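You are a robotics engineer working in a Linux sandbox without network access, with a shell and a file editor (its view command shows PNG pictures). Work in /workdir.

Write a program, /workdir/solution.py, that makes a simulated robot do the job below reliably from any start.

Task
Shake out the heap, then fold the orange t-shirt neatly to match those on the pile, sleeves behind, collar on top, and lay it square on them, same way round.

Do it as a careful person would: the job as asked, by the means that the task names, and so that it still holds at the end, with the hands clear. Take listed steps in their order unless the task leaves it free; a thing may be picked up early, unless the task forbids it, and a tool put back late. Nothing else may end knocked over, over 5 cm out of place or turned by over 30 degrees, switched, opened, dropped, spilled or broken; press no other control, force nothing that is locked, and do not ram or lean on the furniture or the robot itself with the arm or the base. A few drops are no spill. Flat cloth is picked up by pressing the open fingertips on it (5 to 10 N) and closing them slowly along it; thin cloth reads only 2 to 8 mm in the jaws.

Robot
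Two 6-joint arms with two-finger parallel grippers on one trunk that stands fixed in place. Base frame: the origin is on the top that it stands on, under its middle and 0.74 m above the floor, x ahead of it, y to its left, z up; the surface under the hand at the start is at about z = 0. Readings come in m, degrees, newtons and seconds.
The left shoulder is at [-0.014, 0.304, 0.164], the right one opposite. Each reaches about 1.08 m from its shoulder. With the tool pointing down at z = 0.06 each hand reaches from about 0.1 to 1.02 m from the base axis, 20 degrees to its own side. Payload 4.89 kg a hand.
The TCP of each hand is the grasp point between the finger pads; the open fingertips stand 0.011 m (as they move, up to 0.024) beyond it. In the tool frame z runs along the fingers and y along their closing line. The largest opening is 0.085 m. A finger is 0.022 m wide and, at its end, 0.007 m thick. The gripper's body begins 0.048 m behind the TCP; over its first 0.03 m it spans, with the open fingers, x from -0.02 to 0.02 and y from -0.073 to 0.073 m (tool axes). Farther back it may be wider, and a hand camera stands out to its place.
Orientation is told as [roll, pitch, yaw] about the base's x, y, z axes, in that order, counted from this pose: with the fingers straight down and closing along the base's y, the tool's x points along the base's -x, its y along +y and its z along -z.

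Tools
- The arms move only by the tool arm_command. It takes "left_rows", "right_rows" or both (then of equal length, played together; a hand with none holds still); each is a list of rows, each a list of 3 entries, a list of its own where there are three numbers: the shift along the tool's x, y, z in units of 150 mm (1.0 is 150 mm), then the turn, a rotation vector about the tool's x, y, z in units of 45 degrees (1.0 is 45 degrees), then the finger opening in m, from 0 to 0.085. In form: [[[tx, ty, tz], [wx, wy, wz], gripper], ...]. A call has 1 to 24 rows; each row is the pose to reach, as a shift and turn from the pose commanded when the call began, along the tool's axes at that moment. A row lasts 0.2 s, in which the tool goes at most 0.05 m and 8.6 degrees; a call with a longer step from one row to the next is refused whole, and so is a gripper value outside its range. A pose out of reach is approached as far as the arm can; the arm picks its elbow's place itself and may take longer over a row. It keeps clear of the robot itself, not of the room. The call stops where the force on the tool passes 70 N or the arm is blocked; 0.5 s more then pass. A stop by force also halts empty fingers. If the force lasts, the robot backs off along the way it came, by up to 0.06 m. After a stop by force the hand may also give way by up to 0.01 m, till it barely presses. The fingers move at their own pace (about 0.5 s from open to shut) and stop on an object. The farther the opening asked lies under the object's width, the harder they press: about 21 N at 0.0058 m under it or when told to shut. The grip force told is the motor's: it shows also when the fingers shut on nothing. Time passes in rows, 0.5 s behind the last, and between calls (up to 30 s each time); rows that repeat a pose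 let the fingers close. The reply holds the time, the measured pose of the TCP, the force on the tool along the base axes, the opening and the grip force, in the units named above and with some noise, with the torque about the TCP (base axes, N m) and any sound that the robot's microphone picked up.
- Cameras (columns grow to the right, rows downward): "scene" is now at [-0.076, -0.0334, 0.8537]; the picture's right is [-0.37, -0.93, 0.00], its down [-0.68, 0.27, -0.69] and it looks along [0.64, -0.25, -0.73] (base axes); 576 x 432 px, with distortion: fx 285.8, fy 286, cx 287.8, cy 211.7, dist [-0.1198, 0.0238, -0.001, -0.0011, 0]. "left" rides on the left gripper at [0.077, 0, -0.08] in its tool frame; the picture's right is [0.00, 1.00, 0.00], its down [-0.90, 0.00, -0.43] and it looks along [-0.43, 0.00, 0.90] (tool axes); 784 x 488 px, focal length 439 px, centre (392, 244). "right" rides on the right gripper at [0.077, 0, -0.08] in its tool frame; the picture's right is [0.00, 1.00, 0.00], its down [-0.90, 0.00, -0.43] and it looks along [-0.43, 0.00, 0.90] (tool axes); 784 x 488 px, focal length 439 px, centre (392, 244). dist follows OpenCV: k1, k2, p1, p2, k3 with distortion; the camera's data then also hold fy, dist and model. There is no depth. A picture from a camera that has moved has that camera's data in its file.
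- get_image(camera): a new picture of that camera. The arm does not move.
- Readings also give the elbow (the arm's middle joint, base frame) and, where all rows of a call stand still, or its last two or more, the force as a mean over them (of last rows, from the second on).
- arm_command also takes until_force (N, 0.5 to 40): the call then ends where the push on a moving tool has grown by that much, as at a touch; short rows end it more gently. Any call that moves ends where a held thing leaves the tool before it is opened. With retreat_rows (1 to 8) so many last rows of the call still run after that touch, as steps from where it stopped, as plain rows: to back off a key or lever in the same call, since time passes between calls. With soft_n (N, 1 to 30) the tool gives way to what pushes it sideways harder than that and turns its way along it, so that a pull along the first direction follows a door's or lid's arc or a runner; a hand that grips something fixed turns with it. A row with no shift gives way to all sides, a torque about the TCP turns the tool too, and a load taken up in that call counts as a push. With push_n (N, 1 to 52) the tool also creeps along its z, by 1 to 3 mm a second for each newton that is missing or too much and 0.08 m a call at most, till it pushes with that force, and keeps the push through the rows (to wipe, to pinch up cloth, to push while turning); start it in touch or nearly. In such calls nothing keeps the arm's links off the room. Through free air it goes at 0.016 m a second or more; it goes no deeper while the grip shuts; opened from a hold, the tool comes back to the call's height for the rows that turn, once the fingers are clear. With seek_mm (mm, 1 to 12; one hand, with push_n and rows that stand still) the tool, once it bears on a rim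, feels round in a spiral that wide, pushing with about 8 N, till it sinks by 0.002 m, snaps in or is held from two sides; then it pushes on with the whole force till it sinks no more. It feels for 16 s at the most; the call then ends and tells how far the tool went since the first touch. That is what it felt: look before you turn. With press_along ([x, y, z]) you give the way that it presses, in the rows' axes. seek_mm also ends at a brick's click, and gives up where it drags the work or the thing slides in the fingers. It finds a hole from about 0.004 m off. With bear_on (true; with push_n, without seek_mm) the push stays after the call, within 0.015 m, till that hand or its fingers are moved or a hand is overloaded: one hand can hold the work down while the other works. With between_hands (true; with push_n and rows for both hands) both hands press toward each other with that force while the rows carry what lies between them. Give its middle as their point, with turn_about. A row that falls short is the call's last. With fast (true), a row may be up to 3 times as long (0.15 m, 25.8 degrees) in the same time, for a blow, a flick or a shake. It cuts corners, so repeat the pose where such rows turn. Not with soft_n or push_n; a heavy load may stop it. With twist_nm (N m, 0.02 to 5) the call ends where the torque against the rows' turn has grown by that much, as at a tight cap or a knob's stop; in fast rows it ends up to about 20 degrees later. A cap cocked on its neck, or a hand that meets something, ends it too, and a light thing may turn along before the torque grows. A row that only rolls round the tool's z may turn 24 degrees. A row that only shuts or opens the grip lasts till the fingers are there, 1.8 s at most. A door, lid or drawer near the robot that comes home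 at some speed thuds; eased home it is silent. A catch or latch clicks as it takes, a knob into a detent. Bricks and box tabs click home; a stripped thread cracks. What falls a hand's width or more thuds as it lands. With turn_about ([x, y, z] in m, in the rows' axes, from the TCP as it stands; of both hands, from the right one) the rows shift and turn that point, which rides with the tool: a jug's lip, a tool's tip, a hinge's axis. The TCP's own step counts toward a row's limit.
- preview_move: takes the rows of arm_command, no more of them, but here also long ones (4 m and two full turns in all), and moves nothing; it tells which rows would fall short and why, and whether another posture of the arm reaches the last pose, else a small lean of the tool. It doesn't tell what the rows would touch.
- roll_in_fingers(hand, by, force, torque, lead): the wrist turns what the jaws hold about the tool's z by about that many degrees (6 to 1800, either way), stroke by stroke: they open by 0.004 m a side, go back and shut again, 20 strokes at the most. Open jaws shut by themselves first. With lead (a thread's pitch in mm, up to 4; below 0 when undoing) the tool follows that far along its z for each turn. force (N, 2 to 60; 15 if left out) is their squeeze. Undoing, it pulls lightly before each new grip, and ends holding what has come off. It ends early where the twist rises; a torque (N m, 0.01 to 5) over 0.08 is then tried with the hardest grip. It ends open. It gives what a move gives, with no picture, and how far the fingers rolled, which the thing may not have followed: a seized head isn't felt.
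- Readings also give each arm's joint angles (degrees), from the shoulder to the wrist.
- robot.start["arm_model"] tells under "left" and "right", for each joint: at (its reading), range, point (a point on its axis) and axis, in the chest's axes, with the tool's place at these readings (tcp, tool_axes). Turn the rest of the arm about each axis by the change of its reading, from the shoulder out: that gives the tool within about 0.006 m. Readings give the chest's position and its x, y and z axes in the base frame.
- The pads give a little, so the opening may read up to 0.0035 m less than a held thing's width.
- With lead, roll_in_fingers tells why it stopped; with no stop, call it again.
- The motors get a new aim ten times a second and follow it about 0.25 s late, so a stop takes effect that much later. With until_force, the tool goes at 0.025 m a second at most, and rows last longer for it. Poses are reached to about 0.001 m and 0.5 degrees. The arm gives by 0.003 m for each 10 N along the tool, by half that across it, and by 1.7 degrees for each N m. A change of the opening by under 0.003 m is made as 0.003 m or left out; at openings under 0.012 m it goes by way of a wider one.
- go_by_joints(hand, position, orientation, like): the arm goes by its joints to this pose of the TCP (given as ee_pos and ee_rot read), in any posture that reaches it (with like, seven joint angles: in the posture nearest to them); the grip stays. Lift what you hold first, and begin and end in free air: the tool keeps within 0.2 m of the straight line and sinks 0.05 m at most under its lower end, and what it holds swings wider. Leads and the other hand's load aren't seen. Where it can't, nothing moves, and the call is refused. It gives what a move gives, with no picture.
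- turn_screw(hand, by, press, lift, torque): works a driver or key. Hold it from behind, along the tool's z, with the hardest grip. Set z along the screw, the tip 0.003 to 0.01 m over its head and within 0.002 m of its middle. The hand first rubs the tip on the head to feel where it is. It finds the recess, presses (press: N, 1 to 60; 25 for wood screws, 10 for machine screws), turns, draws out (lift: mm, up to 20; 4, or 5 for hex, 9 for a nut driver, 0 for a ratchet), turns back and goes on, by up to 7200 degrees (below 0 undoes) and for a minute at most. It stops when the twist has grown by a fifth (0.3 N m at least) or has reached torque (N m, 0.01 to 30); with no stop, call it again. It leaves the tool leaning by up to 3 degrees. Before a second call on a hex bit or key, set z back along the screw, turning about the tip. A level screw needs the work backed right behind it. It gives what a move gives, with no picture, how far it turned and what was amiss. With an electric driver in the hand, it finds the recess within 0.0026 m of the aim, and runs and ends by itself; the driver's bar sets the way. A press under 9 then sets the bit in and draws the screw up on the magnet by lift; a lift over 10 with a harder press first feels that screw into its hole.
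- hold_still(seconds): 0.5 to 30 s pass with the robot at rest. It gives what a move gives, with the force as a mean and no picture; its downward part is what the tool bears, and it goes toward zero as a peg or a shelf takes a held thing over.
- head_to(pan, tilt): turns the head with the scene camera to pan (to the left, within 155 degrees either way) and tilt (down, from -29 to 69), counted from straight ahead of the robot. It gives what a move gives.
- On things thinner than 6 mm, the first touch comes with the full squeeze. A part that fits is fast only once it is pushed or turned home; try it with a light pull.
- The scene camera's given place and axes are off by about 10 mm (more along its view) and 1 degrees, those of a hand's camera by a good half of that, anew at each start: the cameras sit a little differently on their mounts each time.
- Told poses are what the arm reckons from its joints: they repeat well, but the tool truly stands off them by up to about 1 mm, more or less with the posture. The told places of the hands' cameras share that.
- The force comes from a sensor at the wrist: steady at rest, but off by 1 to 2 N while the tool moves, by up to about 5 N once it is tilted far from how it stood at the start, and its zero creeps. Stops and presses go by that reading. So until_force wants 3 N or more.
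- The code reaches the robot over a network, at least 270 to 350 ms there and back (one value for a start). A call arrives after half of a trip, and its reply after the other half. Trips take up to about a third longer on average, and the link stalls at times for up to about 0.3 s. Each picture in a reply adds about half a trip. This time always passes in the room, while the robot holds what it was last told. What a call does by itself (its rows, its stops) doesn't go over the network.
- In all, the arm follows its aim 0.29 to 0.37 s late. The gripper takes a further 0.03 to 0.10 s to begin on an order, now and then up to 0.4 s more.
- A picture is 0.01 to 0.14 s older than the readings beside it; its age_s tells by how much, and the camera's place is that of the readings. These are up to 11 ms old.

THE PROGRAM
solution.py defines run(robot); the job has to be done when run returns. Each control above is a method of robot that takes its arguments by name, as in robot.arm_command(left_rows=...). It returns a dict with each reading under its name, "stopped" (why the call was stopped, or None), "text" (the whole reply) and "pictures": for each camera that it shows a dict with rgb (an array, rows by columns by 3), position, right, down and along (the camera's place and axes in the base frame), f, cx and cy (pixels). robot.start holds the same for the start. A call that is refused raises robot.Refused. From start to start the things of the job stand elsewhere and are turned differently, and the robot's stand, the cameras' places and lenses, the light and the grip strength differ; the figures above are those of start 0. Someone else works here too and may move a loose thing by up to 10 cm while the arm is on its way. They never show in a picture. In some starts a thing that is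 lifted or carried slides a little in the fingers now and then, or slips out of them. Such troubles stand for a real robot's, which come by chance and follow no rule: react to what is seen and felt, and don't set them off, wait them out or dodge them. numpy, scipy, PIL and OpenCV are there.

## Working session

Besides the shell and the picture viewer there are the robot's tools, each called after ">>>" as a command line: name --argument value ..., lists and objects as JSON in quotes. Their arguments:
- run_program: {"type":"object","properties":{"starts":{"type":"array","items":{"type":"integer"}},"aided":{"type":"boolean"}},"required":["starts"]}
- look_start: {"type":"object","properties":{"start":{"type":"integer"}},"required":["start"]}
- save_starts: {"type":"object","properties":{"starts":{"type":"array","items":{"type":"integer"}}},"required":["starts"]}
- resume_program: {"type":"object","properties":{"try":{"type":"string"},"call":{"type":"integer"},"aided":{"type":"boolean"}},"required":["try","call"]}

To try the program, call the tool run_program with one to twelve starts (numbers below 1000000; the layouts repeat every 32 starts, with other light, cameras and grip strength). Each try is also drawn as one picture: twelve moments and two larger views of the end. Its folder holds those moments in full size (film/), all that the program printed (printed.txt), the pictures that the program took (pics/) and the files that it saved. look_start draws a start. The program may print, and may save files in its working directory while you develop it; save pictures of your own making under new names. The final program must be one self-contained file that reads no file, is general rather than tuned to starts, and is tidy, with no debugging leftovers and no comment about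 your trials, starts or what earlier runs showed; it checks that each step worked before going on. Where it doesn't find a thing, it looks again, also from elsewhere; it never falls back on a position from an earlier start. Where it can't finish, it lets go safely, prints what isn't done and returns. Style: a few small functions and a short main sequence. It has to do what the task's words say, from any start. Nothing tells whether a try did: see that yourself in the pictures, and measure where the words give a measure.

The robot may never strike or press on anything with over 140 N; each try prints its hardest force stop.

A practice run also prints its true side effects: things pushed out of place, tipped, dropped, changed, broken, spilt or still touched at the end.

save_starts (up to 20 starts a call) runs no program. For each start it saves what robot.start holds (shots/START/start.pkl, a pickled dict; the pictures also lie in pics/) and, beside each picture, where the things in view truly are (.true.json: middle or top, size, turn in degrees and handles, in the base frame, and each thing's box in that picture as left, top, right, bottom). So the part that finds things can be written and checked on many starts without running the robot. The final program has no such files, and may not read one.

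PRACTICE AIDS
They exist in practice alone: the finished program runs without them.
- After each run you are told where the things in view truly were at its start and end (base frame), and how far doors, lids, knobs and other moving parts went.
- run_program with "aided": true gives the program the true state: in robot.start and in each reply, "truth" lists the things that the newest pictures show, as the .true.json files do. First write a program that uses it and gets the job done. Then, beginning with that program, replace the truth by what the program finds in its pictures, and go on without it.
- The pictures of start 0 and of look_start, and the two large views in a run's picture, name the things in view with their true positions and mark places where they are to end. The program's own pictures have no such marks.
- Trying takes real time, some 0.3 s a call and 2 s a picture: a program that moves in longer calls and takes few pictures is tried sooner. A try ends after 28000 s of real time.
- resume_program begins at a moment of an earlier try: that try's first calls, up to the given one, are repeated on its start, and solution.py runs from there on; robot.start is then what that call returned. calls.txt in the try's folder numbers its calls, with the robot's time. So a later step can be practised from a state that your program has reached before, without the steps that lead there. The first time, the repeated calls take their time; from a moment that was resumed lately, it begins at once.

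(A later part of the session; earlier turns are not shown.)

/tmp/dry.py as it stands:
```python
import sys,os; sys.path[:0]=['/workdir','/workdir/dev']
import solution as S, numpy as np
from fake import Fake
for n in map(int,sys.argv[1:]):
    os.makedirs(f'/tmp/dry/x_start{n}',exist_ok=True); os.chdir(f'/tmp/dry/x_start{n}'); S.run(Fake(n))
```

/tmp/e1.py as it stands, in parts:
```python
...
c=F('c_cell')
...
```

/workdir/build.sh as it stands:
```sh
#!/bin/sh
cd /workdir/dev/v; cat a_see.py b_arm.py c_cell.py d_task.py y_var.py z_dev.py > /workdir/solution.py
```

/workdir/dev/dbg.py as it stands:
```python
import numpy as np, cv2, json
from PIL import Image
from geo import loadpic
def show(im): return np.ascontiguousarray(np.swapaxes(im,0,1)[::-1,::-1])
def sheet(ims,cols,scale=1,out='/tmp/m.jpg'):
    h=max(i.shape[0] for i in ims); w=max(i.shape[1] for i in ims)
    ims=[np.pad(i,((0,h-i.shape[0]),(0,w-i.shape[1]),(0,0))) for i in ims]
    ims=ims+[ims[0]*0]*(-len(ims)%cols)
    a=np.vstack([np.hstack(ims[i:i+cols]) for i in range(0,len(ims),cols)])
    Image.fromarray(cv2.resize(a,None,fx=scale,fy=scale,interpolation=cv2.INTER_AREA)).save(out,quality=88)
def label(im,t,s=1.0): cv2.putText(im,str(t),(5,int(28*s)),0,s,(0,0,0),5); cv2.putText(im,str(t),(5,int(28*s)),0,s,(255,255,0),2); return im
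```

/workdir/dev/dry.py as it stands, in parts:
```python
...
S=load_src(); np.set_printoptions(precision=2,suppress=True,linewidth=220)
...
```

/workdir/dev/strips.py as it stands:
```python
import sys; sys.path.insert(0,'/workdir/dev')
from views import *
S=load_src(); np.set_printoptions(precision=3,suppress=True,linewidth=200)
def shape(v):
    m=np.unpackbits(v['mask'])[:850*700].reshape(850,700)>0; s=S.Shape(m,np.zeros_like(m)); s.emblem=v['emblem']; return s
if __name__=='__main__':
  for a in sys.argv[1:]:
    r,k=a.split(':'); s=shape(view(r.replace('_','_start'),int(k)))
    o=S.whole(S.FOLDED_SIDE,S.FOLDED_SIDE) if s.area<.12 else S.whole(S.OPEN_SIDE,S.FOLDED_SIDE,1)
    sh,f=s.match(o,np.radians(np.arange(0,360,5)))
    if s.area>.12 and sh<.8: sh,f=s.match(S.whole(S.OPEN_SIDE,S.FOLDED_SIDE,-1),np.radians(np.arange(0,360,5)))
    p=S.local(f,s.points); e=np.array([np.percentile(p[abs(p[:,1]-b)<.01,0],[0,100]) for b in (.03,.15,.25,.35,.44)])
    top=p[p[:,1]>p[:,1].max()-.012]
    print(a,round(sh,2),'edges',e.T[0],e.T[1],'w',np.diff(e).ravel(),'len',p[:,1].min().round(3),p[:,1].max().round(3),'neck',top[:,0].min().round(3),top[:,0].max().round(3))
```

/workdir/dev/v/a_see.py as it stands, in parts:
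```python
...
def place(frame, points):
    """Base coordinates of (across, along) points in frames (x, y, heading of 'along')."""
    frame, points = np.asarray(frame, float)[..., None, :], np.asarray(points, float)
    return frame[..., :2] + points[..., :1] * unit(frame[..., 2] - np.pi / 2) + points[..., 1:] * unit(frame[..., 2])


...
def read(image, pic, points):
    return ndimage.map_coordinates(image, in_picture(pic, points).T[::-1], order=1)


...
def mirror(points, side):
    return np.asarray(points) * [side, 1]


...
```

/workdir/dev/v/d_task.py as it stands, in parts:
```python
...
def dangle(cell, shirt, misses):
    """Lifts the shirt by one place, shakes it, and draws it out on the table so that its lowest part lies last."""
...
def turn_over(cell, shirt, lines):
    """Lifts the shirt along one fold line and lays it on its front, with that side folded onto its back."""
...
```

```bash
cd /workdir; cat dev/v/y_var.py dev/v/z_dev.py; cat dev/dry.py
```

```text
import os
try: _n = int(os.getcwd().split('start')[-1].split('_')[0])
except ValueError: _n = int(os.environ.get('N', 0))
V = dict(twist=90, lean=40, crease=.243, in_a=.022, in_b=.012, w=.04, end_z=.02, cap=6000, open_a=.04)
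V.update([dict(cuff=.024, cuff_in=.018, open_b=.04), dict(cuff=.02, cuff_in=.012, open_b=.028)][_n // 32 % 2])
SHOULDER_GRIPS = np.array([(-.14, .446), (.14, .446)])


# ======== development hooks
import os, time, pickle, traceback
from PIL import Image
np.set_printoptions(suppress=True, precision=3, linewidth=250)
T0 = time.time(); CELLS = []; COUNT = [0]; PICS = []; CALLS = [0]
class Enough(BaseException): pass
def log(*a):
    t = CELLS[0].state['time'] if CELLS else 0
    with open('log.txt', 'a') as f: f.write(f'[{time.time()-T0:5.0f} {t:4.0f} #{CALLS[0]}] ' + ' '.join(map(str, a)) + '\n')
def hands(c): return ' '.join(f"{'lr'[h]}{c.pose(h)[:3].round(3)}{c.pose(h)[3:].round(0)} F{c.reading(h, 'contact_force').round(0)} w{c.reading(h, 'gripper_width')}" for h in BOTH)
def short(r):
    if isinstance(r, (tuple, list)): return '(' + ', '.join(short(x) for x in r) + ')'
    if isinstance(r, Shape): return f'Shape(area {r.area:.3f} c {r.centre} emb {r.emblem})'
    if isinstance(r, (float, np.floating)): return f'{r:.3f}'
    if isinstance(r, np.ndarray) and r.ndim > 1: return str(r.shape)
    return str(r)[:80]
def hook(owner, name, before=False, state=False):
    f = owner[name] if isinstance(owner, dict) else getattr(owner, name)
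    def g(*a, **k):
        if before: log('>>', name)
        try: r = f(*a, **k)
        except Trouble as e: log('!!', name, e); raise
        if r is not None or state: log(name, short(r) if r is not None else '', hands(CELLS[0]) if state else '')
        return r
    owner.__setitem__(name, g) if isinstance(owner, dict) else setattr(owner, name, g)
def rgb_top(pics, height):
    best = np.zeros(GRID.shape[:2]); out = np.zeros((*best.shape, 3), 'u1')
    for pic in pics:
        rays = np.dstack([GRID, np.full(best.shape, height)]) - pic['position']; d = np.maximum(rays @ pic['along'], 1e-3)
        u, v = ((pic[c] + pic['f'] * (rays @ pic[x]) / d).astype('f4') for c, x in (('cx', 'right'), ('cy', 'down')))
        w = cv2.remap(colours(pic)[3].astype('f4'), u, v, 1) / (1 + norm(rays[..., :2]))
        out[w > best] = cv2.remap(pic['rgb'], u, v, 1)[w > best]; best = np.maximum(best, w)
    return out
_fa = from_above
def from_above(pics, height):
    PICS[:] = [pics, height]; return _fa(pics, height)
def snap(tag, shape):
    c = CELLS[0]; COUNT[0] += 1; im = rgb_top(*PICS); px = lambda p: np.round((np.asarray(p) - CORNER) / CELL).astype('i4')
    if c.room.pile is not None: cv2.polylines(im, [px(place(c.room.pile, c.room.pile_size / 2 * np.array([[1, 1], [1, -1], [-1, -1], [-1, 1]])))], True, (0, 0, 255))
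    cv2.polylines(im, [px(place(c.room.table, [(-1, 0), (0, 0), (0, -.8)]))], False, (0, 0, 255))
    Image.fromarray(np.ascontiguousarray(np.swapaxes(im, 0, 1)[::-1, ::-1][50:])).save(f'top{COUNT[0]:02d}_{tag}.png')
    pickle.dump(dict(mask=None if shape is None else np.packbits(shape.field > 0), emblem=None if shape is None else shape.emblem, table=c.room.table, pile=c.room.pile, size=c.room.pile_size,
                     height=PICS[1], truth=TRUTH[0], pics=[dict(p, rgb=cv2.imencode('.jpg', p['rgb'], [1, 97])[1]) for p in PICS[0]]), open(f'view{COUNT[0]:02d}.pkl', 'wb'))
    log('picture', COUNT[0], tag, len(PICS[0]))
    ts = TRUTH[0]['things'] if isinstance(TRUTH[0], dict) else TRUTH[0] or []
    log('  truth', *[{k: v for k, v in t.items() if k not in ('box', 'name', 'corners')} for t in ts if 'lies_open' in t])
_look, _down, _init, _send, _pic = Cell.look, Cell.look_down, Cell.__init__, Cell.send, Cell.picture
def look(c):
    s = _look(c); snap('look', s); log('side', round(s.side()[1], 2))
    if time.time() - T0 > V.get('cap', 1e9): raise Enough
    return s
def look_down(c, *a): s = _down(c, *a); snap('down', s); return s
def init(c, r): _init(c, Spy(r)); CELLS[:] = [c]
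TRUTH = [None]
class Spy:
    def __init__(s, r): s.r = r
    def __getattr__(s, n): return getattr(s.r, n)
    def get_image(s, **k):
        r = s.r.get_image(**k); t = r.get('truth')
        if t: TRUTH[0] = t
        return r
def picture(c, h): CALLS[0] += 1; return _pic(c, h)
_fing = Cell.fingers
def fingers(c, hs, o, **k):
    _fing(c, hs, o, **k)
    if 'push_n' in k: log('  shut', k['push_n'], *[f"{'lr'[h]} {norm(c.pose(h)[4:]):.0f}deg w{c.reading(h, 'gripper_width')}" for h in hs])
Cell.fingers = fingers
def send(c, path, hs=BOTH, **k):
    CALLS[0] += 1; gap = c.room.gaps(np.array(path))
    try: _send(c, path, hs, **k)
    finally:
        odd = [l[:200] for l in c.state['text'].split('\n') if 'reach' in l or 'sound' in l or 'heard' in l]
        if c.state['stopped'] or odd or gap.min() < -.012: log('  call:', (c.state['stopped'] or '')[:200], *odd, f'model {gap.min():.3f} k{gap.min(0).argmin()}', hands(c))
Cell.look, Cell.look_down, Cell.__init__, Cell.send, Cell.picture = look, look_down, init, send, picture
_aim = Cell.aim
def aim(c, path, hs):
    old = path[STEPS, :, :2].copy(); _aim(c, path, hs); log('aim', *(path[STEPS, :, :2] - old))
Cell.aim = aim
_rel = Cell.release
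def release(c, *a): log('release', hands(c)); _rel(c, *a)
Cell.release = release
for n in ('pinch', 'stretch'): hook(Cell, n, state=True)
for n in ('look', 'look_down'): hook(Cell, n)
for n in ('rectangle',): hook(Shape, n)
for n in ('plan', 'choose'): hook(Room, n)
for n in ('check', 'find_table', 'find_shoulders', 'fold_lines'): hook(globals(), n)
hook(Cell, 'let_go', True, True)
hook(globals(), 'take_from_top', state=True)
for n in ('dangle', 'spread_by_ends', 'spread_by_shoulders', 'spread_by_side', 'turn_over', 'fold_side', 'fold_across', 'lay_on_pile', 'check_stack'): hook(globals(), n, True)
_run = run
def run(robot):
    try: _run(robot)
    except Enough: log('time cap')
    except Exception: log(traceback.format_exc()); raise
    log('end')
"""Runs each step on synthetic silhouettes with the kinematic stand-in."""
import sys; sys.path.insert(0,'/workdir/dev')
from lib import *; import time, pickle, inspect
from dbg import *
from fake import Fake
S=load_src(); np.set_printoptions(precision=2,suppress=True,linewidth=220)
VERB=os.environ.get('V'); L=pickle.load(open('/workdir/dev/layouts.pkl','rb'))
S.from_above=lambda *a: [np.zeros(S.GRID.shape[:2],bool)]*4
def shape(poly,emblem=None):
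    m=np.zeros(S.GRID.shape[:2],'u1'); cv2.fillPoly(m,[px(S,poly)],1); w=np.zeros_like(m)
    if emblem is not None: cv2.circle(w,px(S,emblem),24,1,-1)
    return S.Shape(m>0,w>0)
def nm(j): return f'L{j}' if j<29 else f'R{j-29}' if j<58 else f'G{j-58}' if j<76 else f'cloth{j-76}'
def outline(l,r): return np.vstack([r,S.mirror(l,-1)[::-1]])
def cell(n):
    r=Fake(n); c=S.Cell(r); l=L[n]; a=np.radians(round(l['angle']/45)*45)
    c.room.table=np.array([*(l['hi'][0]*S.unit(a)+l['hi'][1]*S.unit(a-np.pi/2)),a])
    p=l['pile'][0] if l['pile'] else l['guess']
    c.room.pile=np.array([*p[0],np.radians(p[1])]); c.room.pile_size=np.array([.215,.244])
    c.picture=lambda h: None; c.without_pile=lambda p: p; c.measure_pile=lambda p: (c.look_down(p,0),1)
    def look_down(*a):
        S.Cell.look_down(c,*a); return c.look()
    c.look_down=look_down
    c.notes=[]; c.worst=1; c.goals=[]
    ch,pl,es=c.room.choose,c.room.plan,c.room.ease
    def choose(foot,tr,k):
        t=time.time(); r=ch(foot,tr,k); c.notes.append(f'ch {r[1][0]:.1f} ({time.time()-t:.1f}s)'); c.goals+=[(g,np.array(foot)) for g in r[0]]; return r
    def ease(*a): r=es(*a); c.eases.append(r); return r
    def plan(*a):
        t=time.time(); c.eases=[]
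        try: r=pl(*a)
        except S.Trouble:
            e=max(c.eases,key=lambda e:e[2]); g=c.room.gaps(e[0],S.BOTH[2-a[0].shape[2]:]); i,j=np.unravel_index(g.argmin(),g.shape)
            c.notes.append(f"best {e[2]:.3f} at {i} {nm(j)} {e[0][i,0]} {e[0][i,1]}"); raise
        e=[e for e in c.eases if e[0] is r[1]][0]; c.notes.append(f'pl#{r[0]} {e[1]:.0f} {e[2]:.3f} ({len(c.eases)},{time.time()-t:.1f}s)'); c.plan=r[1]; c.notes.append('tw'+''.join(str(int(abs(np.sin(np.radians(y-a[0][r[0],0,0,3])))>.5)) for y in r[1][3,:,3]))
        if c.goals: c.goal=c.goals[r[0]%len(c.goals)]
        return r
    c.eases=[]; c.room.choose,c.room.plan,c.room.ease=choose,plan,ease
    send=c.send
    def s2(path,hands=S.BOTH,**k):
        g=c.room.gaps(np.array(path)); i,j=np.unravel_index(g.argmin(),g.shape); c.worst=min(c.worst,g.min())
        if VERB and g.min()<-.008: print('        !','/'.join(f.function for f in inspect.stack()[1:4]),i,len(path),nm(j),g.min().round(3),*np.array(path)[i])
        send(path,hands,**k); r.yaw_hint={h:np.array(path)[-1,h,3] for h in hands}; r.fix_joints()
    c.send=s2
    c.overview()
    return c
def draw(c,title,polys):
    im=np.full((*S.GRID.shape[:2],3),90,'u1'); im[c.room.free(S.GRID)>0]=(215,190,150)
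    cv2.polylines(im,[px(S,S.place(c.room.pile,c.room.pile_size/2*np.array([[1,1],[1,-1],[-1,-1],[-1,1]])))],True,(0,0,255),2)
    for p,col in zip(polys,((200,100,30),(0,140,0),(0,0,0))): cv2.polylines(im,[px(S,p)],True,col,2)
    for h in (0,1): p=c.plan[S.STEPS:,h]; col=[(255,0,0),(0,0,255)][h]; cv2.polylines(im,[px(S,p[:,:2])],False,col,2); cv2.circle(im,px(S,p[0,:2]),6,col,-1)
    return label(show(im)[60:560,130:730].copy(),title,.9)
def step(c,name,f):
    c.notes.clear(); c.goals.clear(); c.worst=1; t=c.state['time']; t0=time.time()
    try: r=f()
    except S.Trouble as e: r=None; c.notes.append('TROUBLE '+str(e))
    c.overview()
    print('   ',name,*c.notes,'worst',np.round(c.worst,3),f"{c.state['time']-t:.0f}s cpu {time.time()-t0:.0f}",flush=True); return r
rng=np.random.default_rng(int(os.environ.get('SEED',0)))
def noisy(f,about=(0,.25)):
    g=f+[0,0,rng.normal(0,.035)]; g[:2]+=S.place(f,[about])[0]-S.place(g,[about])[0]+rng.normal(0,.014,2); return g
def open_shirt(frame,up=True): return shape(S.place(frame,outline(S.OPEN_SIDE,S.OPEN_SIDE)),S.place(frame,[S.EMBLEM])[0] if up else None)
def fold(c,frame,ims,n,sides=(-1,1)):
    full=S.place(frame,outline(S.OPEN_SIDE,S.OPEN_SIDE)); c.shirt=open_shirt(frame)
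    r=step(c,'A',lambda:S.turn_over(c,c.shirt,[(s,frame) for s in sides]))
    if r is None: return False
    side,f=r; f=noisy(f); half=S.place(f,S.whole(S.OPEN_SIDE,S.FOLDED_SIDE,side)); ims.append(draw(c,f'{n} A side {side}',[full,half]))
    def shows(*a):
        def look(): c.shirt=shape(*a); return c.shirt
        c.look=look
    shows(half); f2=step(c,'B',lambda:S.fold_side(c,side,f))
    if f2 is None: return True
    shows(S.place(f,outline(S.FOLDED_SIDE,S.FOLDED_SIDE))); r=step(c,'C',lambda:S.fold_across(c,f2))
    pk=S.place(f2,np.array([(-.1,0),(.1,0),(.1,.25),(-.1,.25)])+[0,.245]); shows(pk,None); c.finish=True
    if r is not None: step(c,'D',lambda:S.lay_on_pile(c,r)); ims.append(draw(c,f'{n} D',[pk]))
    return True
def shoulders(c,frame,ims,n,poly=None,up=True):
    c.shirt=open_shirt(frame,up) if poly is None else shape(poly,S.place(frame,[S.EMBLEM])[0] if up else None); old=c.goal=None
    step(c,f'shoulders {up}',lambda:S.spread_by_shoulders(c,c.shirt,frame))
    if c.goal is None: return None
    g,foot=c.goal; w=S.place(g,foot); new=np.array([*(w[4]+w[5])/2,S.heading(w[0]-w[4]+w[1]-w[5])]); ims.append(draw(c,f'{n} shoulders',[c.shirt.hull,w[[0,2,3,1,5,4]]])); return noisy(new)
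if __name__=='__main__':
    ims=[]
    for n in map(int,sys.argv[1:]):
        c=cell(n); sh=L[n]['shirt']; print(n)
        if sh['lies_open']>.9:
            q=np.array(sh['own_corners'])[:,:2]; hem=(q[0]+q[1])/2; frame=np.array([*hem,S.heading(np.array(sh['neck'][:2])-hem)])
        else:
            ctr=np.array(sh['centre'][:2]); c.shirt=shape(ctr+.09*S.unit(np.arange(12)*np.pi/6)); c.goal=None; step(c,'dangle',lambda:S.dangle(c,c.shirt))
            if c.goal is None: continue
            g,foot=c.goal; rope=S.place(noisy(g,(0,0)),[(-.02,0),(.02,0),(.08,-.3),(.02,-.52),(-.02,-.52),(-.08,-.3)]); ims.append(draw(c,f'{n} dangle',[rope]))
            c.shirt=shape(rope); c.goal=None
            step(c,'ends',lambda:S.spread_by_ends(c,c.shirt))
            if c.goal is None: continue
            g,foot=c.goal; way=-np.sign(foot[0][0]); g=noisy(g,(0,0))
            side=rng.choice([-1,1]); tri=S.mirror(np.array([(.28,.38),(.16,.455),(.055,.495),(-.055,.495),(-.16,.455),(-.28,.38),(-.222,.28),(-.182,.29),(-.182,0)]),side)
            held=S.line_frame(*tri[[0,-1]][::side]); P=S.local(held,tri); assert P[:,1].mean()<0
            frame=np.array([0,0,g[2]-held[2]+np.pi/2]); frame[:2]=g[:2]-S.place(frame,[held[:2]])[0]; tri=S.place(frame,tri); ims.append(draw(c,f'{n} ends',[rope,tri]))
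            frame=shoulders(c,frame,ims,n,tri,rng.random()<.5)
            if frame is None: continue
        for _ in range(3):
            if fold(c,frame,ims,n): break
            frame=shoulders(c,frame,ims,n)
            if frame is None: break
    sheet(ims,7 if len(ims)>8 else 4,.45 if len(ims)>8 else .7,os.environ.get('OUT','/tmp/m.jpg'))
```

```bash
cd /workdir; python3 - <<'E'
s=open('dev/dry.py').read()
s=s.replace("S.turn_over(c,c.shirt,[(s,frame) for s in sides])","S.turn_over(c,c.shirt,[(s,S.place(frame,S.mirror(S.FOLD_GRIPS,s))) for s in sides])")
s=s.replace("S.dangle(c,c.shirt))","S.dangle(c,c.shirt,0))")
open('dev/dry.py','w').write(s)
E
sh build.sh; (timeout 550 python3 dev/dry.py 0 6 > /tmp/d1.txt 2>&1 &  OUT=/tmp/m2.jpg timeout 550 python3 dev/dry.py 16 26 > /tmp/d2.txt 2>&1; wait); cat /tmp/d1.txt /tmp/d2.txt
```

```text
0
    A ch 6.1 (8.4s) ch 7.1 (10.2s) pl#7 8 0.008 (12,7.9s) tw00 worst 0.008 33s cpu 27
    B pl#0 2 0.011 (1,0.9s) tw00 worst 0.011 22s cpu 1
    C pl#0 25 -0.007 (12,8.7s) tw00 worst -0.005 30s cpu 9
    D pl#0 0 0.012 (1,0.6s) tw00 worst 0.012 28s cpu 1
6
    dangle ch 0.0 (1.8s) pl#0 0 -0.003 (1,0.4s) tw00 worst -0.0 26s cpu 2
    ends ch 0.0 (4.8s) ch 0.0 (3.5s) pl#0 4 0.004 (1,0.8s) tw00 worst 0.011 34s cpu 10
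    shoulders False ch 0.0 (2.8s) ch 0.0 (3.0s) pl#6 0 0.012 (1,0.7s) tw00 worst 0.011 29s cpu 7
    A ch 2.5 (9.7s) ch 1.9 (11.8s) pl#6 1 0.010 (1,1.0s) tw00 worst 0.011 26s cpu 23
    B pl#0 0 0.012 (1,0.8s) tw00 worst 0.012 26s cpu 1
    C pl#0 5 0.011 (1,1.0s) tw00 worst 0.011 21s cpu 2
    D pl#0 1 0.011 (1,1.1s) tw00 worst 0.011 37s cpu 2
16
    dangle ch 0.0 (1.4s) pl#0 1 0.011 (1,0.6s) tw00 worst 0.011 28s cpu 3
    ends ch 1.0 (3.6s) ch 0.0 (3.5s) pl#6 11 0.006 (12,7.9s) tw00 worst 0.001 32s cpu 15
    shoulders False ch 0.3 (5.4s) ch 0.1 (4.9s) pl#7 15 -0.012 (12,11.4s) tw00 worst -0.012 48s cpu 26
    A ch 9.3 (9.0s) ch 16.0 (8.1s) pl#7 9 0.003 (12,8.0s) tw00 worst 0.003 29s cpu 25
    B pl#0 8 0.008 (12,9.7s) tw00 worst 0.009 15s cpu 10
    C best -0.023 at 3 R9 [  0.42  -0.47   0.   -88.41  11.28  25.98] [ 0.25 -0.47  0.    1.59 18.01  0.5 ] TROUBLE the arms cannot make that move worst 0.022 1s cpu 12
26
    dangle ch 0.6 (1.6s) pl#5 12 0.000 (12,4.2s) tw10 worst 0.0 31s cpu 6
    ends ch 5.5 (3.9s) ch 3.2 (3.8s) pl#1 67 -0.010 (14,5.3s) tw00 worst -0.01 35s cpu 14
    shoulders True ch 2.6 (3.7s) ch 4.0 (3.7s) best -0.016 at 3 L1 [   0.46    0.05    0.   -135.58   -8.06   -7.9 ] [   0.26   -0.15    0.   -135.58   11.44   11.21] TROUBLE the arms cannot make that move worst 0.012 1s cpu 18
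```

>>> run_program --starts '[259,262,269,273,277,282,295,300,304,307,313,316]'

```text
start 259: the program ran to its end; ended at 673 s after 221 calls; force stops 0; side effects: none; picture: runs/013_start259/film.png
truly, at the start (base frame, m): orange t-shirt middle [0.457, -0.311, 0.002], its own corners (two of the hem, then the upper outer ends) [[0.513, -0.623, 0.002], [0.77, -0.364, 0.003], [0.56, -0.027, 0.003], [0.174, -0.416, 0.003]], the middle of its top edge [0.298, -0.153, 0.002], 100% lying open; folded orange t-shirt middle [0.254, 0.175, 0.031], turned 137.0 degrees; folded orange t-shirt middle [0.252, 0.165, 0.01], turned 135.0 degrees
truly, at the end (base frame, m): orange t-shirt middle [0.251, 0.181, 0.052], its own corners (two of the hem, then the upper outer ends) [[0.232, 0.041, 0.047], [0.111, 0.162, 0.041], [0.232, 0.134, 0.056], [0.216, 0.17, 0.054]], the middle of its top edge [0.157, 0.095, 0.039], 31% lying open; folded orange t-shirt middle [0.252, 0.165, 0.01], turned 135.0 degrees
This attempt failed: the shirt's front is not in the middle on top.
The shirt lies folded on the pile.

start 262: the program ran to its end; ended at 430 s after 143 calls; force stops 0; side effects: none; picture: runs/013_start262/film.png
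truly, at the start (base frame, m): orange t-shirt middle [0.456, -0.112, 0.035], its own corners (two of the hem, then the upper outer ends) [[0.394, -0.164, 0.002], [0.438, -0.099, 0.002], [0.536, -0.168, 0.001], [0.361, -0.102, 0.004]], the middle of its top edge [0.55, -0.094, 0.001], 17% lying open; folded orange t-shirt middle [0.213, 0.223, 0.031], turned 131.0 degrees; folded orange t-shirt middle [0.206, 0.217, 0.01], turned 128.0 degrees
truly, at the end (base frame, m): orange t-shirt middle [0.223, 0.24, 0.051], its own corners (two of the hem, then the upper outer ends) [[0.167, 0.111, 0.054], [0.059, 0.251, 0.006], [0.173, 0.226, 0.053], [0.21, 0.24, 0.054]], the middle of its top edge [0.147, 0.16, 0.048], 31% lying open; folded orange t-shirt middle [0.213, 0.223, 0.031], turned 131.0 degrees; folded orange t-shirt middle [0.206, 0.217, 0.01], turned 128.0 degrees
The shirt lies folded on the pile.

start 269: the program ran to its end; ended at 457 s after 153 calls; force stops 0; side effects: none; picture: runs/013_start269/film.png
truly, at the start (base frame, m): orange t-shirt middle [0.478, -0.162, 0.038], its own corners (two of the hem, then the upper outer ends) [[0.423, -0.125, 0.002], [0.476, -0.135, 0.002], [0.558, -0.234, 0.001], [0.417, -0.204, 0.001]], the middle of its top edge [0.5, -0.197, 0.052], 16% lying open; folded orange t-shirt middle [0.271, 0.189, 0.031], turned 134.0 degrees; folded orange t-shirt middle [0.266, 0.181, 0.01], turned 132.0 degrees
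truly, at the end (base frame, m): orange t-shirt middle [0.276, 0.198, 0.053], its own corners (two of the hem, then the upper outer ends) [[0.233, 0.079, 0.046], [0.134, 0.177, 0.05], [0.268, 0.17, 0.046], [0.224, 0.196, 0.057]], the middle of its top edge [0.172, 0.131, 0.045], 30% lying open; folded orange t-shirt middle [0.271, 0.189, 0.031], turned 134.0 degrees; folded orange t-shirt middle [0.266, 0.181, 0.01], turned 132.0 degrees
The shirt lies folded on the pile.

start 273: the program ran to its end; ended at 1045 s after 315 calls; force stops 1, the hardest at 70 N; side effects: none; picture: runs/013_start273/film.png
truly, at the start (base frame, m): orange t-shirt middle [0.377, -0.318, 0.035], its own corners (two of the hem, then the upper outer ends) [[0.458, -0.325, 0.002], [0.381, -0.34, 0.002], [0.36, -0.222, 0.001], [0.437, -0.393, 0.004]], the middle of its top edge [0.298, -0.264, 0.001], 17% lying open; folded orange t-shirt middle [0.452, 0.127, 0.031], turned 95.0 degrees; folded orange t-shirt middle [0.44, 0.119, 0.01], turned 92.0 degrees
truly, at the end (base frame, m): orange t-shirt middle [0.354, -0.217, 0.004], its own corners (two of the hem, then the upper outer ends) [[0.621, -0.372, 0.002], [0.584, -0.025, 0.011], [0.212, 0.035, 0.003], [0.242, -0.477, 0.009]], the middle of its top edge [0.144, -0.226, 0.002], 97% lying open
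Looking again: the hands did not get down to the shirt.
Looking again: the hands did not get down to the shirt.
Looking again: a hand met something.

start 277: the program ran to its end; ended at 380 s after 124 calls; force stops 0; side effects: none; picture: runs/013_start277/film.png
truly, at the start (base frame, m): orange t-shirt middle [0.434, -0.085, 0.038], its own corners (two of the hem, then the upper outer ends) [[0.489, -0.122, 0.002], [0.436, -0.112, 0.002], [0.354, -0.013, 0.001], [0.495, -0.043, 0.001]], the middle of its top edge [0.412, -0.05, 0.052], 16% lying open
truly, at the end (base frame, m): orange t-shirt middle [0.21, 0.244, 0.052], its own corners (two of the hem, then the upper outer ends) [[0.208, 0.091, 0.058], [0.062, 0.239, 0.042], [0.155, 0.205, 0.047], [0.181, 0.234, 0.046]], the middle of its top edge [0.11, 0.17, 0.042], 32% lying open; folded orange t-shirt middle [0.203, 0.232, 0.01], turned 129.0 degrees
The shirt lies folded on the pile.

start 282: the program ran to its end; ended at 1022 s after 294 calls; force stops 0; side effects: none; picture: runs/013_start282/film.png
truly, at the start (base frame, m): orange t-shirt middle [0.343, -0.252, 0.035], its own corners (two of the hem, then the upper outer ends) [[0.262, -0.245, 0.002], [0.339, -0.23, 0.002], [0.36, -0.348, 0.001], [0.283, -0.177, 0.004]], the middle of its top edge [0.422, -0.306, 0.001], 17% lying open; folded orange t-shirt middle [0.413, 0.165, 0.031], turned 86.0 degrees; folded orange t-shirt middle [0.404, 0.166, 0.01], turned 83.0 degrees
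truly, at the end (base frame, m): orange t-shirt middle [0.235, -0.159, 0.005], its own corners (two of the hem, then the upper outer ends) [[0.346, -0.446, 0.011], [0.531, -0.159, 0.002], [0.285, 0.078, 0.002], [0.055, -0.287, 0.001]], the middle of its top edge [0.059, -0.041, 0.002], 91% lying open; folded orange t-shirt middle [0.413, 0.165, 0.031], turned 86.0 degrees; folded orange t-shirt middle [0.404, 0.166, 0.01], turned 83.0 degrees

start 295: the program ran to its end; ended at 1023 s after 350 calls; force stops 0; side effects: none; picture: runs/013_start295/film.png
truly, at the start (base frame, m): orange t-shirt middle [0.463, -0.3, 0.002], its own corners (two of the hem, then the upper outer ends) [[0.52, -0.613, 0.002], [0.776, -0.353, 0.003], [0.566, -0.016, 0.003], [0.18, -0.407, 0.003]], the middle of its top edge [0.304, -0.143, 0.002], 100% lying open; folded orange t-shirt middle [0.265, 0.192, 0.031], turned 134.0 degrees; folded orange t-shirt middle [0.261, 0.185, 0.01], turned 131.0 degrees
truly, at the end (base frame, m): orange t-shirt middle [0.373, -0.26, 0.005], its own corners (two of the hem, then the upper outer ends) [[0.444, 0.039, 0.013], [0.12, -0.089, 0.009], [0.187, -0.467, 0.001], [0.589, -0.268, 0.005]], the middle of its top edge [0.454, -0.455, 0.002], 92% lying open
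This attempt failed: the shirt does not lie square on the pile.
This attempt failed: the shirt does not lie square on the pile.

start 300: the program ran to its end; ended at 482 s after 159 calls; force stops 0; side effects: none; picture: runs/013_start300/film.png
truly, at the start (base frame, m): orange t-shirt middle [0.478, -0.162, 0.038], its own corners (two of the hem, then the upper outer ends) [[0.423, -0.125, 0.002], [0.476, -0.135, 0.002], [0.558, -0.234, 0.001], [0.417, -0.204, 0.001]], the middle of its top edge [0.5, -0.197, 0.052], 16% lying open; folded orange t-shirt middle [0.247, 0.208, 0.031], turned 141.0 degrees; folded orange t-shirt middle [0.245, 0.193, 0.01], turned 139.0 degrees
truly, at the end (base frame, m): orange t-shirt middle [0.255, 0.225, 0.054], its own corners (two of the hem, then the upper outer ends) [[0.201, 0.098, 0.051], [0.119, 0.183, 0.05], [0.248, 0.21, 0.058], [0.211, 0.235, 0.061]], the middle of its top edge [0.177, 0.14, 0.05], 28% lying open; folded orange t-shirt middle [0.247, 0.208, 0.031], turned 141.0 degrees; folded orange t-shirt middle [0.245, 0.193, 0.01], turned 139.0 degrees
The shirt lies folded on the pile.

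start 304: the program ran to its end; ended at 740 s after 225 calls; force stops 0; side effects: none; picture: runs/013_start304/film.png
truly, at the start (base frame, m): orange t-shirt middle [0.423, -0.253, 0.038], its own corners (two of the hem, then the upper outer ends) [[0.411, -0.187, 0.002], [0.441, -0.232, 0.002], [0.429, -0.36, 0.001], [0.351, -0.239, 0.001]], the middle of its top edge [0.414, -0.293, 0.052], 16% lying open; folded orange t-shirt middle [0.518, 0.147, 0.031], turned 82.0 degrees; folded orange t-shirt middle [0.508, 0.151, 0.01], turned 79.0 degrees
truly, at the end (base frame, m): orange t-shirt middle [0.527, 0.148, 0.052], its own corners (two of the hem, then the upper outer ends) [[0.382, 0.095, 0.052], [0.435, 0.268, 0.04], [0.484, 0.144, 0.046], [0.515, 0.193, 0.053]], the middle of its top edge [0.411, 0.151, 0.049], 30% lying open; folded orange t-shirt middle [0.518, 0.147, 0.031], turned 82.0 degrees; folded orange t-shirt middle [0.508, 0.151, 0.01], turned 79.0 degrees
The shirt lies folded on the pile.

start 307: the program ran to its end; ended at 436 s after 144 calls; force stops 0; side effects: none; picture: runs/013_start307/film.png
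truly, at the start (base frame, m): orange t-shirt middle [0.456, -0.135, 0.035], its own corners (two of the hem, then the upper outer ends) [[0.518, -0.083, 0.002], [0.474, -0.148, 0.002], [0.376, -0.079, 0.001], [0.551, -0.145, 0.004]], the middle of its top edge [0.362, -0.153, 0.001], 17% lying open; folded orange t-shirt middle [0.228, 0.21, 0.031], turned 146.0 degrees; folded orange t-shirt middle [0.229, 0.194, 0.01], turned 144.0 degrees
truly, at the end (base frame, m): orange t-shirt middle [0.227, 0.219, 0.055], its own corners (two of the hem, then the upper outer ends) [[0.218, 0.11, 0.053], [0.089, 0.192, 0.044], [0.205, 0.172, 0.053], [0.198, 0.214, 0.058]], the middle of its top edge [0.158, 0.112, 0.042], 30% lying open; folded orange t-shirt middle [0.229, 0.194, 0.01], turned 144.0 degrees
The shirt lies folded on the pile.

start 313: the program ran to its end; ended at 532 s after 169 calls; force stops 0; side effects: none; picture: runs/013_start313/film.png
truly, at the start (base frame, m): orange t-shirt middle [0.47, -0.12, 0.038], its own corners (two of the hem, then the upper outer ends) [[0.524, -0.158, 0.002], [0.472, -0.147, 0.002], [0.39, -0.049, 0.001], [0.53, -0.078, 0.001]], the middle of its top edge [0.448, -0.086, 0.052], 16% lying open
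truly, at the end (base frame, m): orange t-shirt middle [0.232, 0.243, 0.052], its own corners (two of the hem, then the upper outer ends) [[0.221, 0.106, 0.049], [0.073, 0.246, 0.023], [0.192, 0.192, 0.047], [0.207, 0.231, 0.046]], the middle of its top edge [0.157, 0.144, 0.04], 31% lying open; folded orange t-shirt middle [0.231, 0.24, 0.031], turned 136.0 degrees; folded orange t-shirt middle [0.227, 0.231, 0.01], turned 133.0 degrees
The shirt lies folded on the pile.

start 316: the program ran to its end; ended at 518 s after 173 calls; force stops 0; side effects: none; picture: runs/013_start316/film.png
truly, at the start (base frame, m): orange t-shirt middle [0.478, -0.162, 0.038], its own corners (two of the hem, then the upper outer ends) [[0.423, -0.125, 0.002], [0.476, -0.135, 0.002], [0.558, -0.234, 0.001], [0.417, -0.204, 0.001]], the middle of its top edge [0.5, -0.197, 0.052], 16% lying open; folded orange t-shirt middle [0.278, 0.183, 0.031], turned 141.0 degrees; folded orange t-shirt middle [0.276, 0.168, 0.01], turned 138.0 degrees
truly, at the end (base frame, m): orange t-shirt middle [0.276, 0.196, 0.053], its own corners (two of the hem, then the upper outer ends) [[0.251, 0.073, 0.053], [0.138, 0.16, 0.044], [0.259, 0.149, 0.046], [0.237, 0.193, 0.056]], the middle of its top edge [0.198, 0.097, 0.043], 30% lying open; folded orange t-shirt middle [0.278, 0.183, 0.031], turned 141.0 degrees; folded orange t-shirt middle [0.276, 0.168, 0.01], turned 138.0 degrees
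The shirt lies folded on the pile.
```

```bash
cd /workdir; for k in 259 262 269 273 277 282 295 300 304 307 313 316; do echo "== $k: $(grep -E '>> |!! |time cap' runs/013_start$k/log.txt | sed -E 's/^\[ *([0-9]+) +[0-9]+ #[0-9]+\] (>> )?//; s/spread_by_//' | tr '\n' ',' )  $(tail -1 runs/013_start$k/log.txt | cut -c1-20)"; done; python3 dev/finals.py 013
```

```text
== 259: turn_over,fold_side,fold_across,lay_on_pile,check_stack,!! check_stack the shirt's front is not in the middle on top,let_go,dangle,dangle,ends,shoulders,side,turn_over,fold_side,fold_across,lay_on_pile,check_stack,  [ 4911  672 #221] en
== 262: dangle,dangle,shoulders,side,shoulders,turn_over,fold_side,fold_across,lay_on_pile,check_stack,  [ 3498  429 #143] en
== 269: dangle,dangle,ends,dangle,ends,shoulders,turn_over,fold_side,fold_across,lay_on_pile,check_stack,  [ 3539  456 #153] en
== 273: dangle,dangle,dangle,dangle,ends,side,shoulders,side,!! pinch the hands did not get down to the shirt,!! side the hands did not get down to the shirt,let_go,side,!! pinch the hands did not get down to the shirt,!! side the hands did not get down to the shirt,let_go,ends,!! pinch a hand met something,!! ends a hand met something,let_go,ends,shoulders,side,side,!! plan the arms cannot make that move,!! side the arms cannot make that move,ends,dangle,shoulders,side,shoulders,side,time cap,  [ 6109 1044 #315] en
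== 277: dangle,dangle,ends,shoulders,turn_over,fold_side,fold_across,lay_on_pile,check_stack,  [ 2796  380 #124] en
== 282: dangle,dangle,ends,dangle,ends,side,shoulders,!! plan the arms cannot make that move,!! shoulders the arms cannot make that move,side,!! plan the arms cannot make that move,!! side the arms cannot make that move,ends,shoulders,side,shoulders,!! plan the arms cannot make that move,!! shoulders the arms cannot make that move,side,shoulders,dangle,dangle,ends,!! plan the arms cannot make that move,!! ends the arms cannot make that move,dangle,ends,shoulders,side,shoulders,time cap,  [ 6190 1021 #294] en
== 295: turn_over,fold_side,fold_across,lay_on_pile,check_stack,!! check_stack the shirt does not lie square on the pile,let_go,dangle,dangle,ends,shoulders,side,shoulders,turn_over,fold_side,fold_across,lay_on_pile,check_stack,!! check_stack the shirt does not lie square on the pile,let_go,dangle,dangle,ends,shoulders,side,shoulders,time cap,  [ 6177 1022 #350] en
== 300: dangle,dangle,ends,shoulders,side,shoulders,turn_over,fold_side,fold_across,lay_on_pile,check_stack,  [ 3682  481 #159] en
== 304: dangle,dangle,dangle,ends,dangle,ends,side,!! plan the arms cannot make that move,!! side the arms cannot make that move,ends,side,shoulders,side,turn_over,fold_side,fold_across,lay_on_pile,check_stack,  [ 4900  740 #225] en
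== 307: dangle,dangle,ends,side,shoulders,turn_over,fold_side,fold_across,lay_on_pile,check_stack,  [ 3535  435 #144] en
== 313: dangle,dangle,ends,dangle,ends,side,shoulders,turn_over,fold_side,fold_across,lay_on_pile,check_stack,  [ 3989  532 #169] en
== 316: dangle,dangle,ends,side,shoulders,side,shoulders,turn_over,fold_side,fold_across,lay_on_pile,check_stack,  [ 3760  517 #173] en
013_start259 7 pile [0.205 0.225] med [0.125 0.112 0.122 0.114] out [0.009 0.011 0.01  0.003] emb [-0.023  0.03 ] turn -3.0 fill 0.96
013_start259 19 pile [0.205 0.224] med [0.12  0.105 0.123 0.108] out [0.007 0.009 0.007 0.011] emb [-0.011  0.035] turn 1.0 fill 0.96
013_start262 12 pile [0.205 0.226] med [0.125 0.111 0.108 0.122] out [0.009 0.004 0.004 0.007] emb [0.01  0.057] turn 0.0 fill 0.97
013_start269 13 pile [0.203 0.224] med [0.115 0.109 0.115 0.116] out [0.009 0.004 0.011 0.009] emb [-0.002  0.041] turn -4.0 fill 0.98
013_start277 11 pile [0.204 0.226] med [0.125 0.113 0.118 0.121] out [0.006 0.008 0.009 0.002] emb [-0.014  0.032] turn 0.0 fill 0.97
013_start295 7 pile [0.202 0.221] med [0.108 0.109 0.118 0.096] out [0.021 0.003 0.011 0.025] emb [0.01  0.037] turn -1.0 fill 0.89
013_start295 21 pile [0.202 0.221] med [0.107 0.113 0.107 0.099] out [0.01  0.01  0.008 0.028] emb [0.014 0.055] turn 5.0 fill 0.88
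013_start300 13 pile [0.204 0.222] med [0.118 0.1   0.106 0.118] out [0.005 0.007 0.003 0.006] emb [0.001 0.058] turn -3.0 fill 0.99
013_start304 17 pile [0.204 0.224] med [0.116 0.11  0.113 0.115] out [0.003 0.006 0.01  0.006] emb [0.009 0.05 ] turn 1.0 fill 0.99
013_start307 12 pile [0.203 0.225] med [0.119 0.107 0.12  0.121] out [0.003 0.003 0.01  0.003] emb [0.009 0.027] turn 1.0 fill 0.98
013_start313 14 pile [0.202 0.224] med [0.117 0.118 0.116 0.107] out [0.008 0.005 0.01  0.011] emb [-0.004  0.036] turn -2.0 fill 0.96
013_start316 14 pile [0.204 0.224] med [0.123 0.101 0.116 0.12 ] out [0.003 0.003 0.014 0.003] emb [-0.007  0.034] turn 0.0 fill 0.99
013_259:7:.056 013_259:19:.056 013_262:12:.056 013_269:13:.056 013_277:11:.056 013_295:7:.056 013_295:21:.056 013_300:13:.056 013_304:17:.056 013_307:12:.056 013_313:14:.056 013_316:14:.056
```

```bash
cd /workdir; python3 dev/crop.py 1.0 4 013_259:7:.056 013_259:19:.056 013_262:12:.056 013_269:13:.056 013_277:11:.056 013_295:7:.056 013_295:21:.056 013_300:13:.056 013_304:17:.056 013_307:12:.056 013_313:14:.056 013_316:14:.056; python3 -c "
from PIL import Image; print(Image.open('/tmp/m.jpg').size)"
```

```text
(1700, 1275)
```

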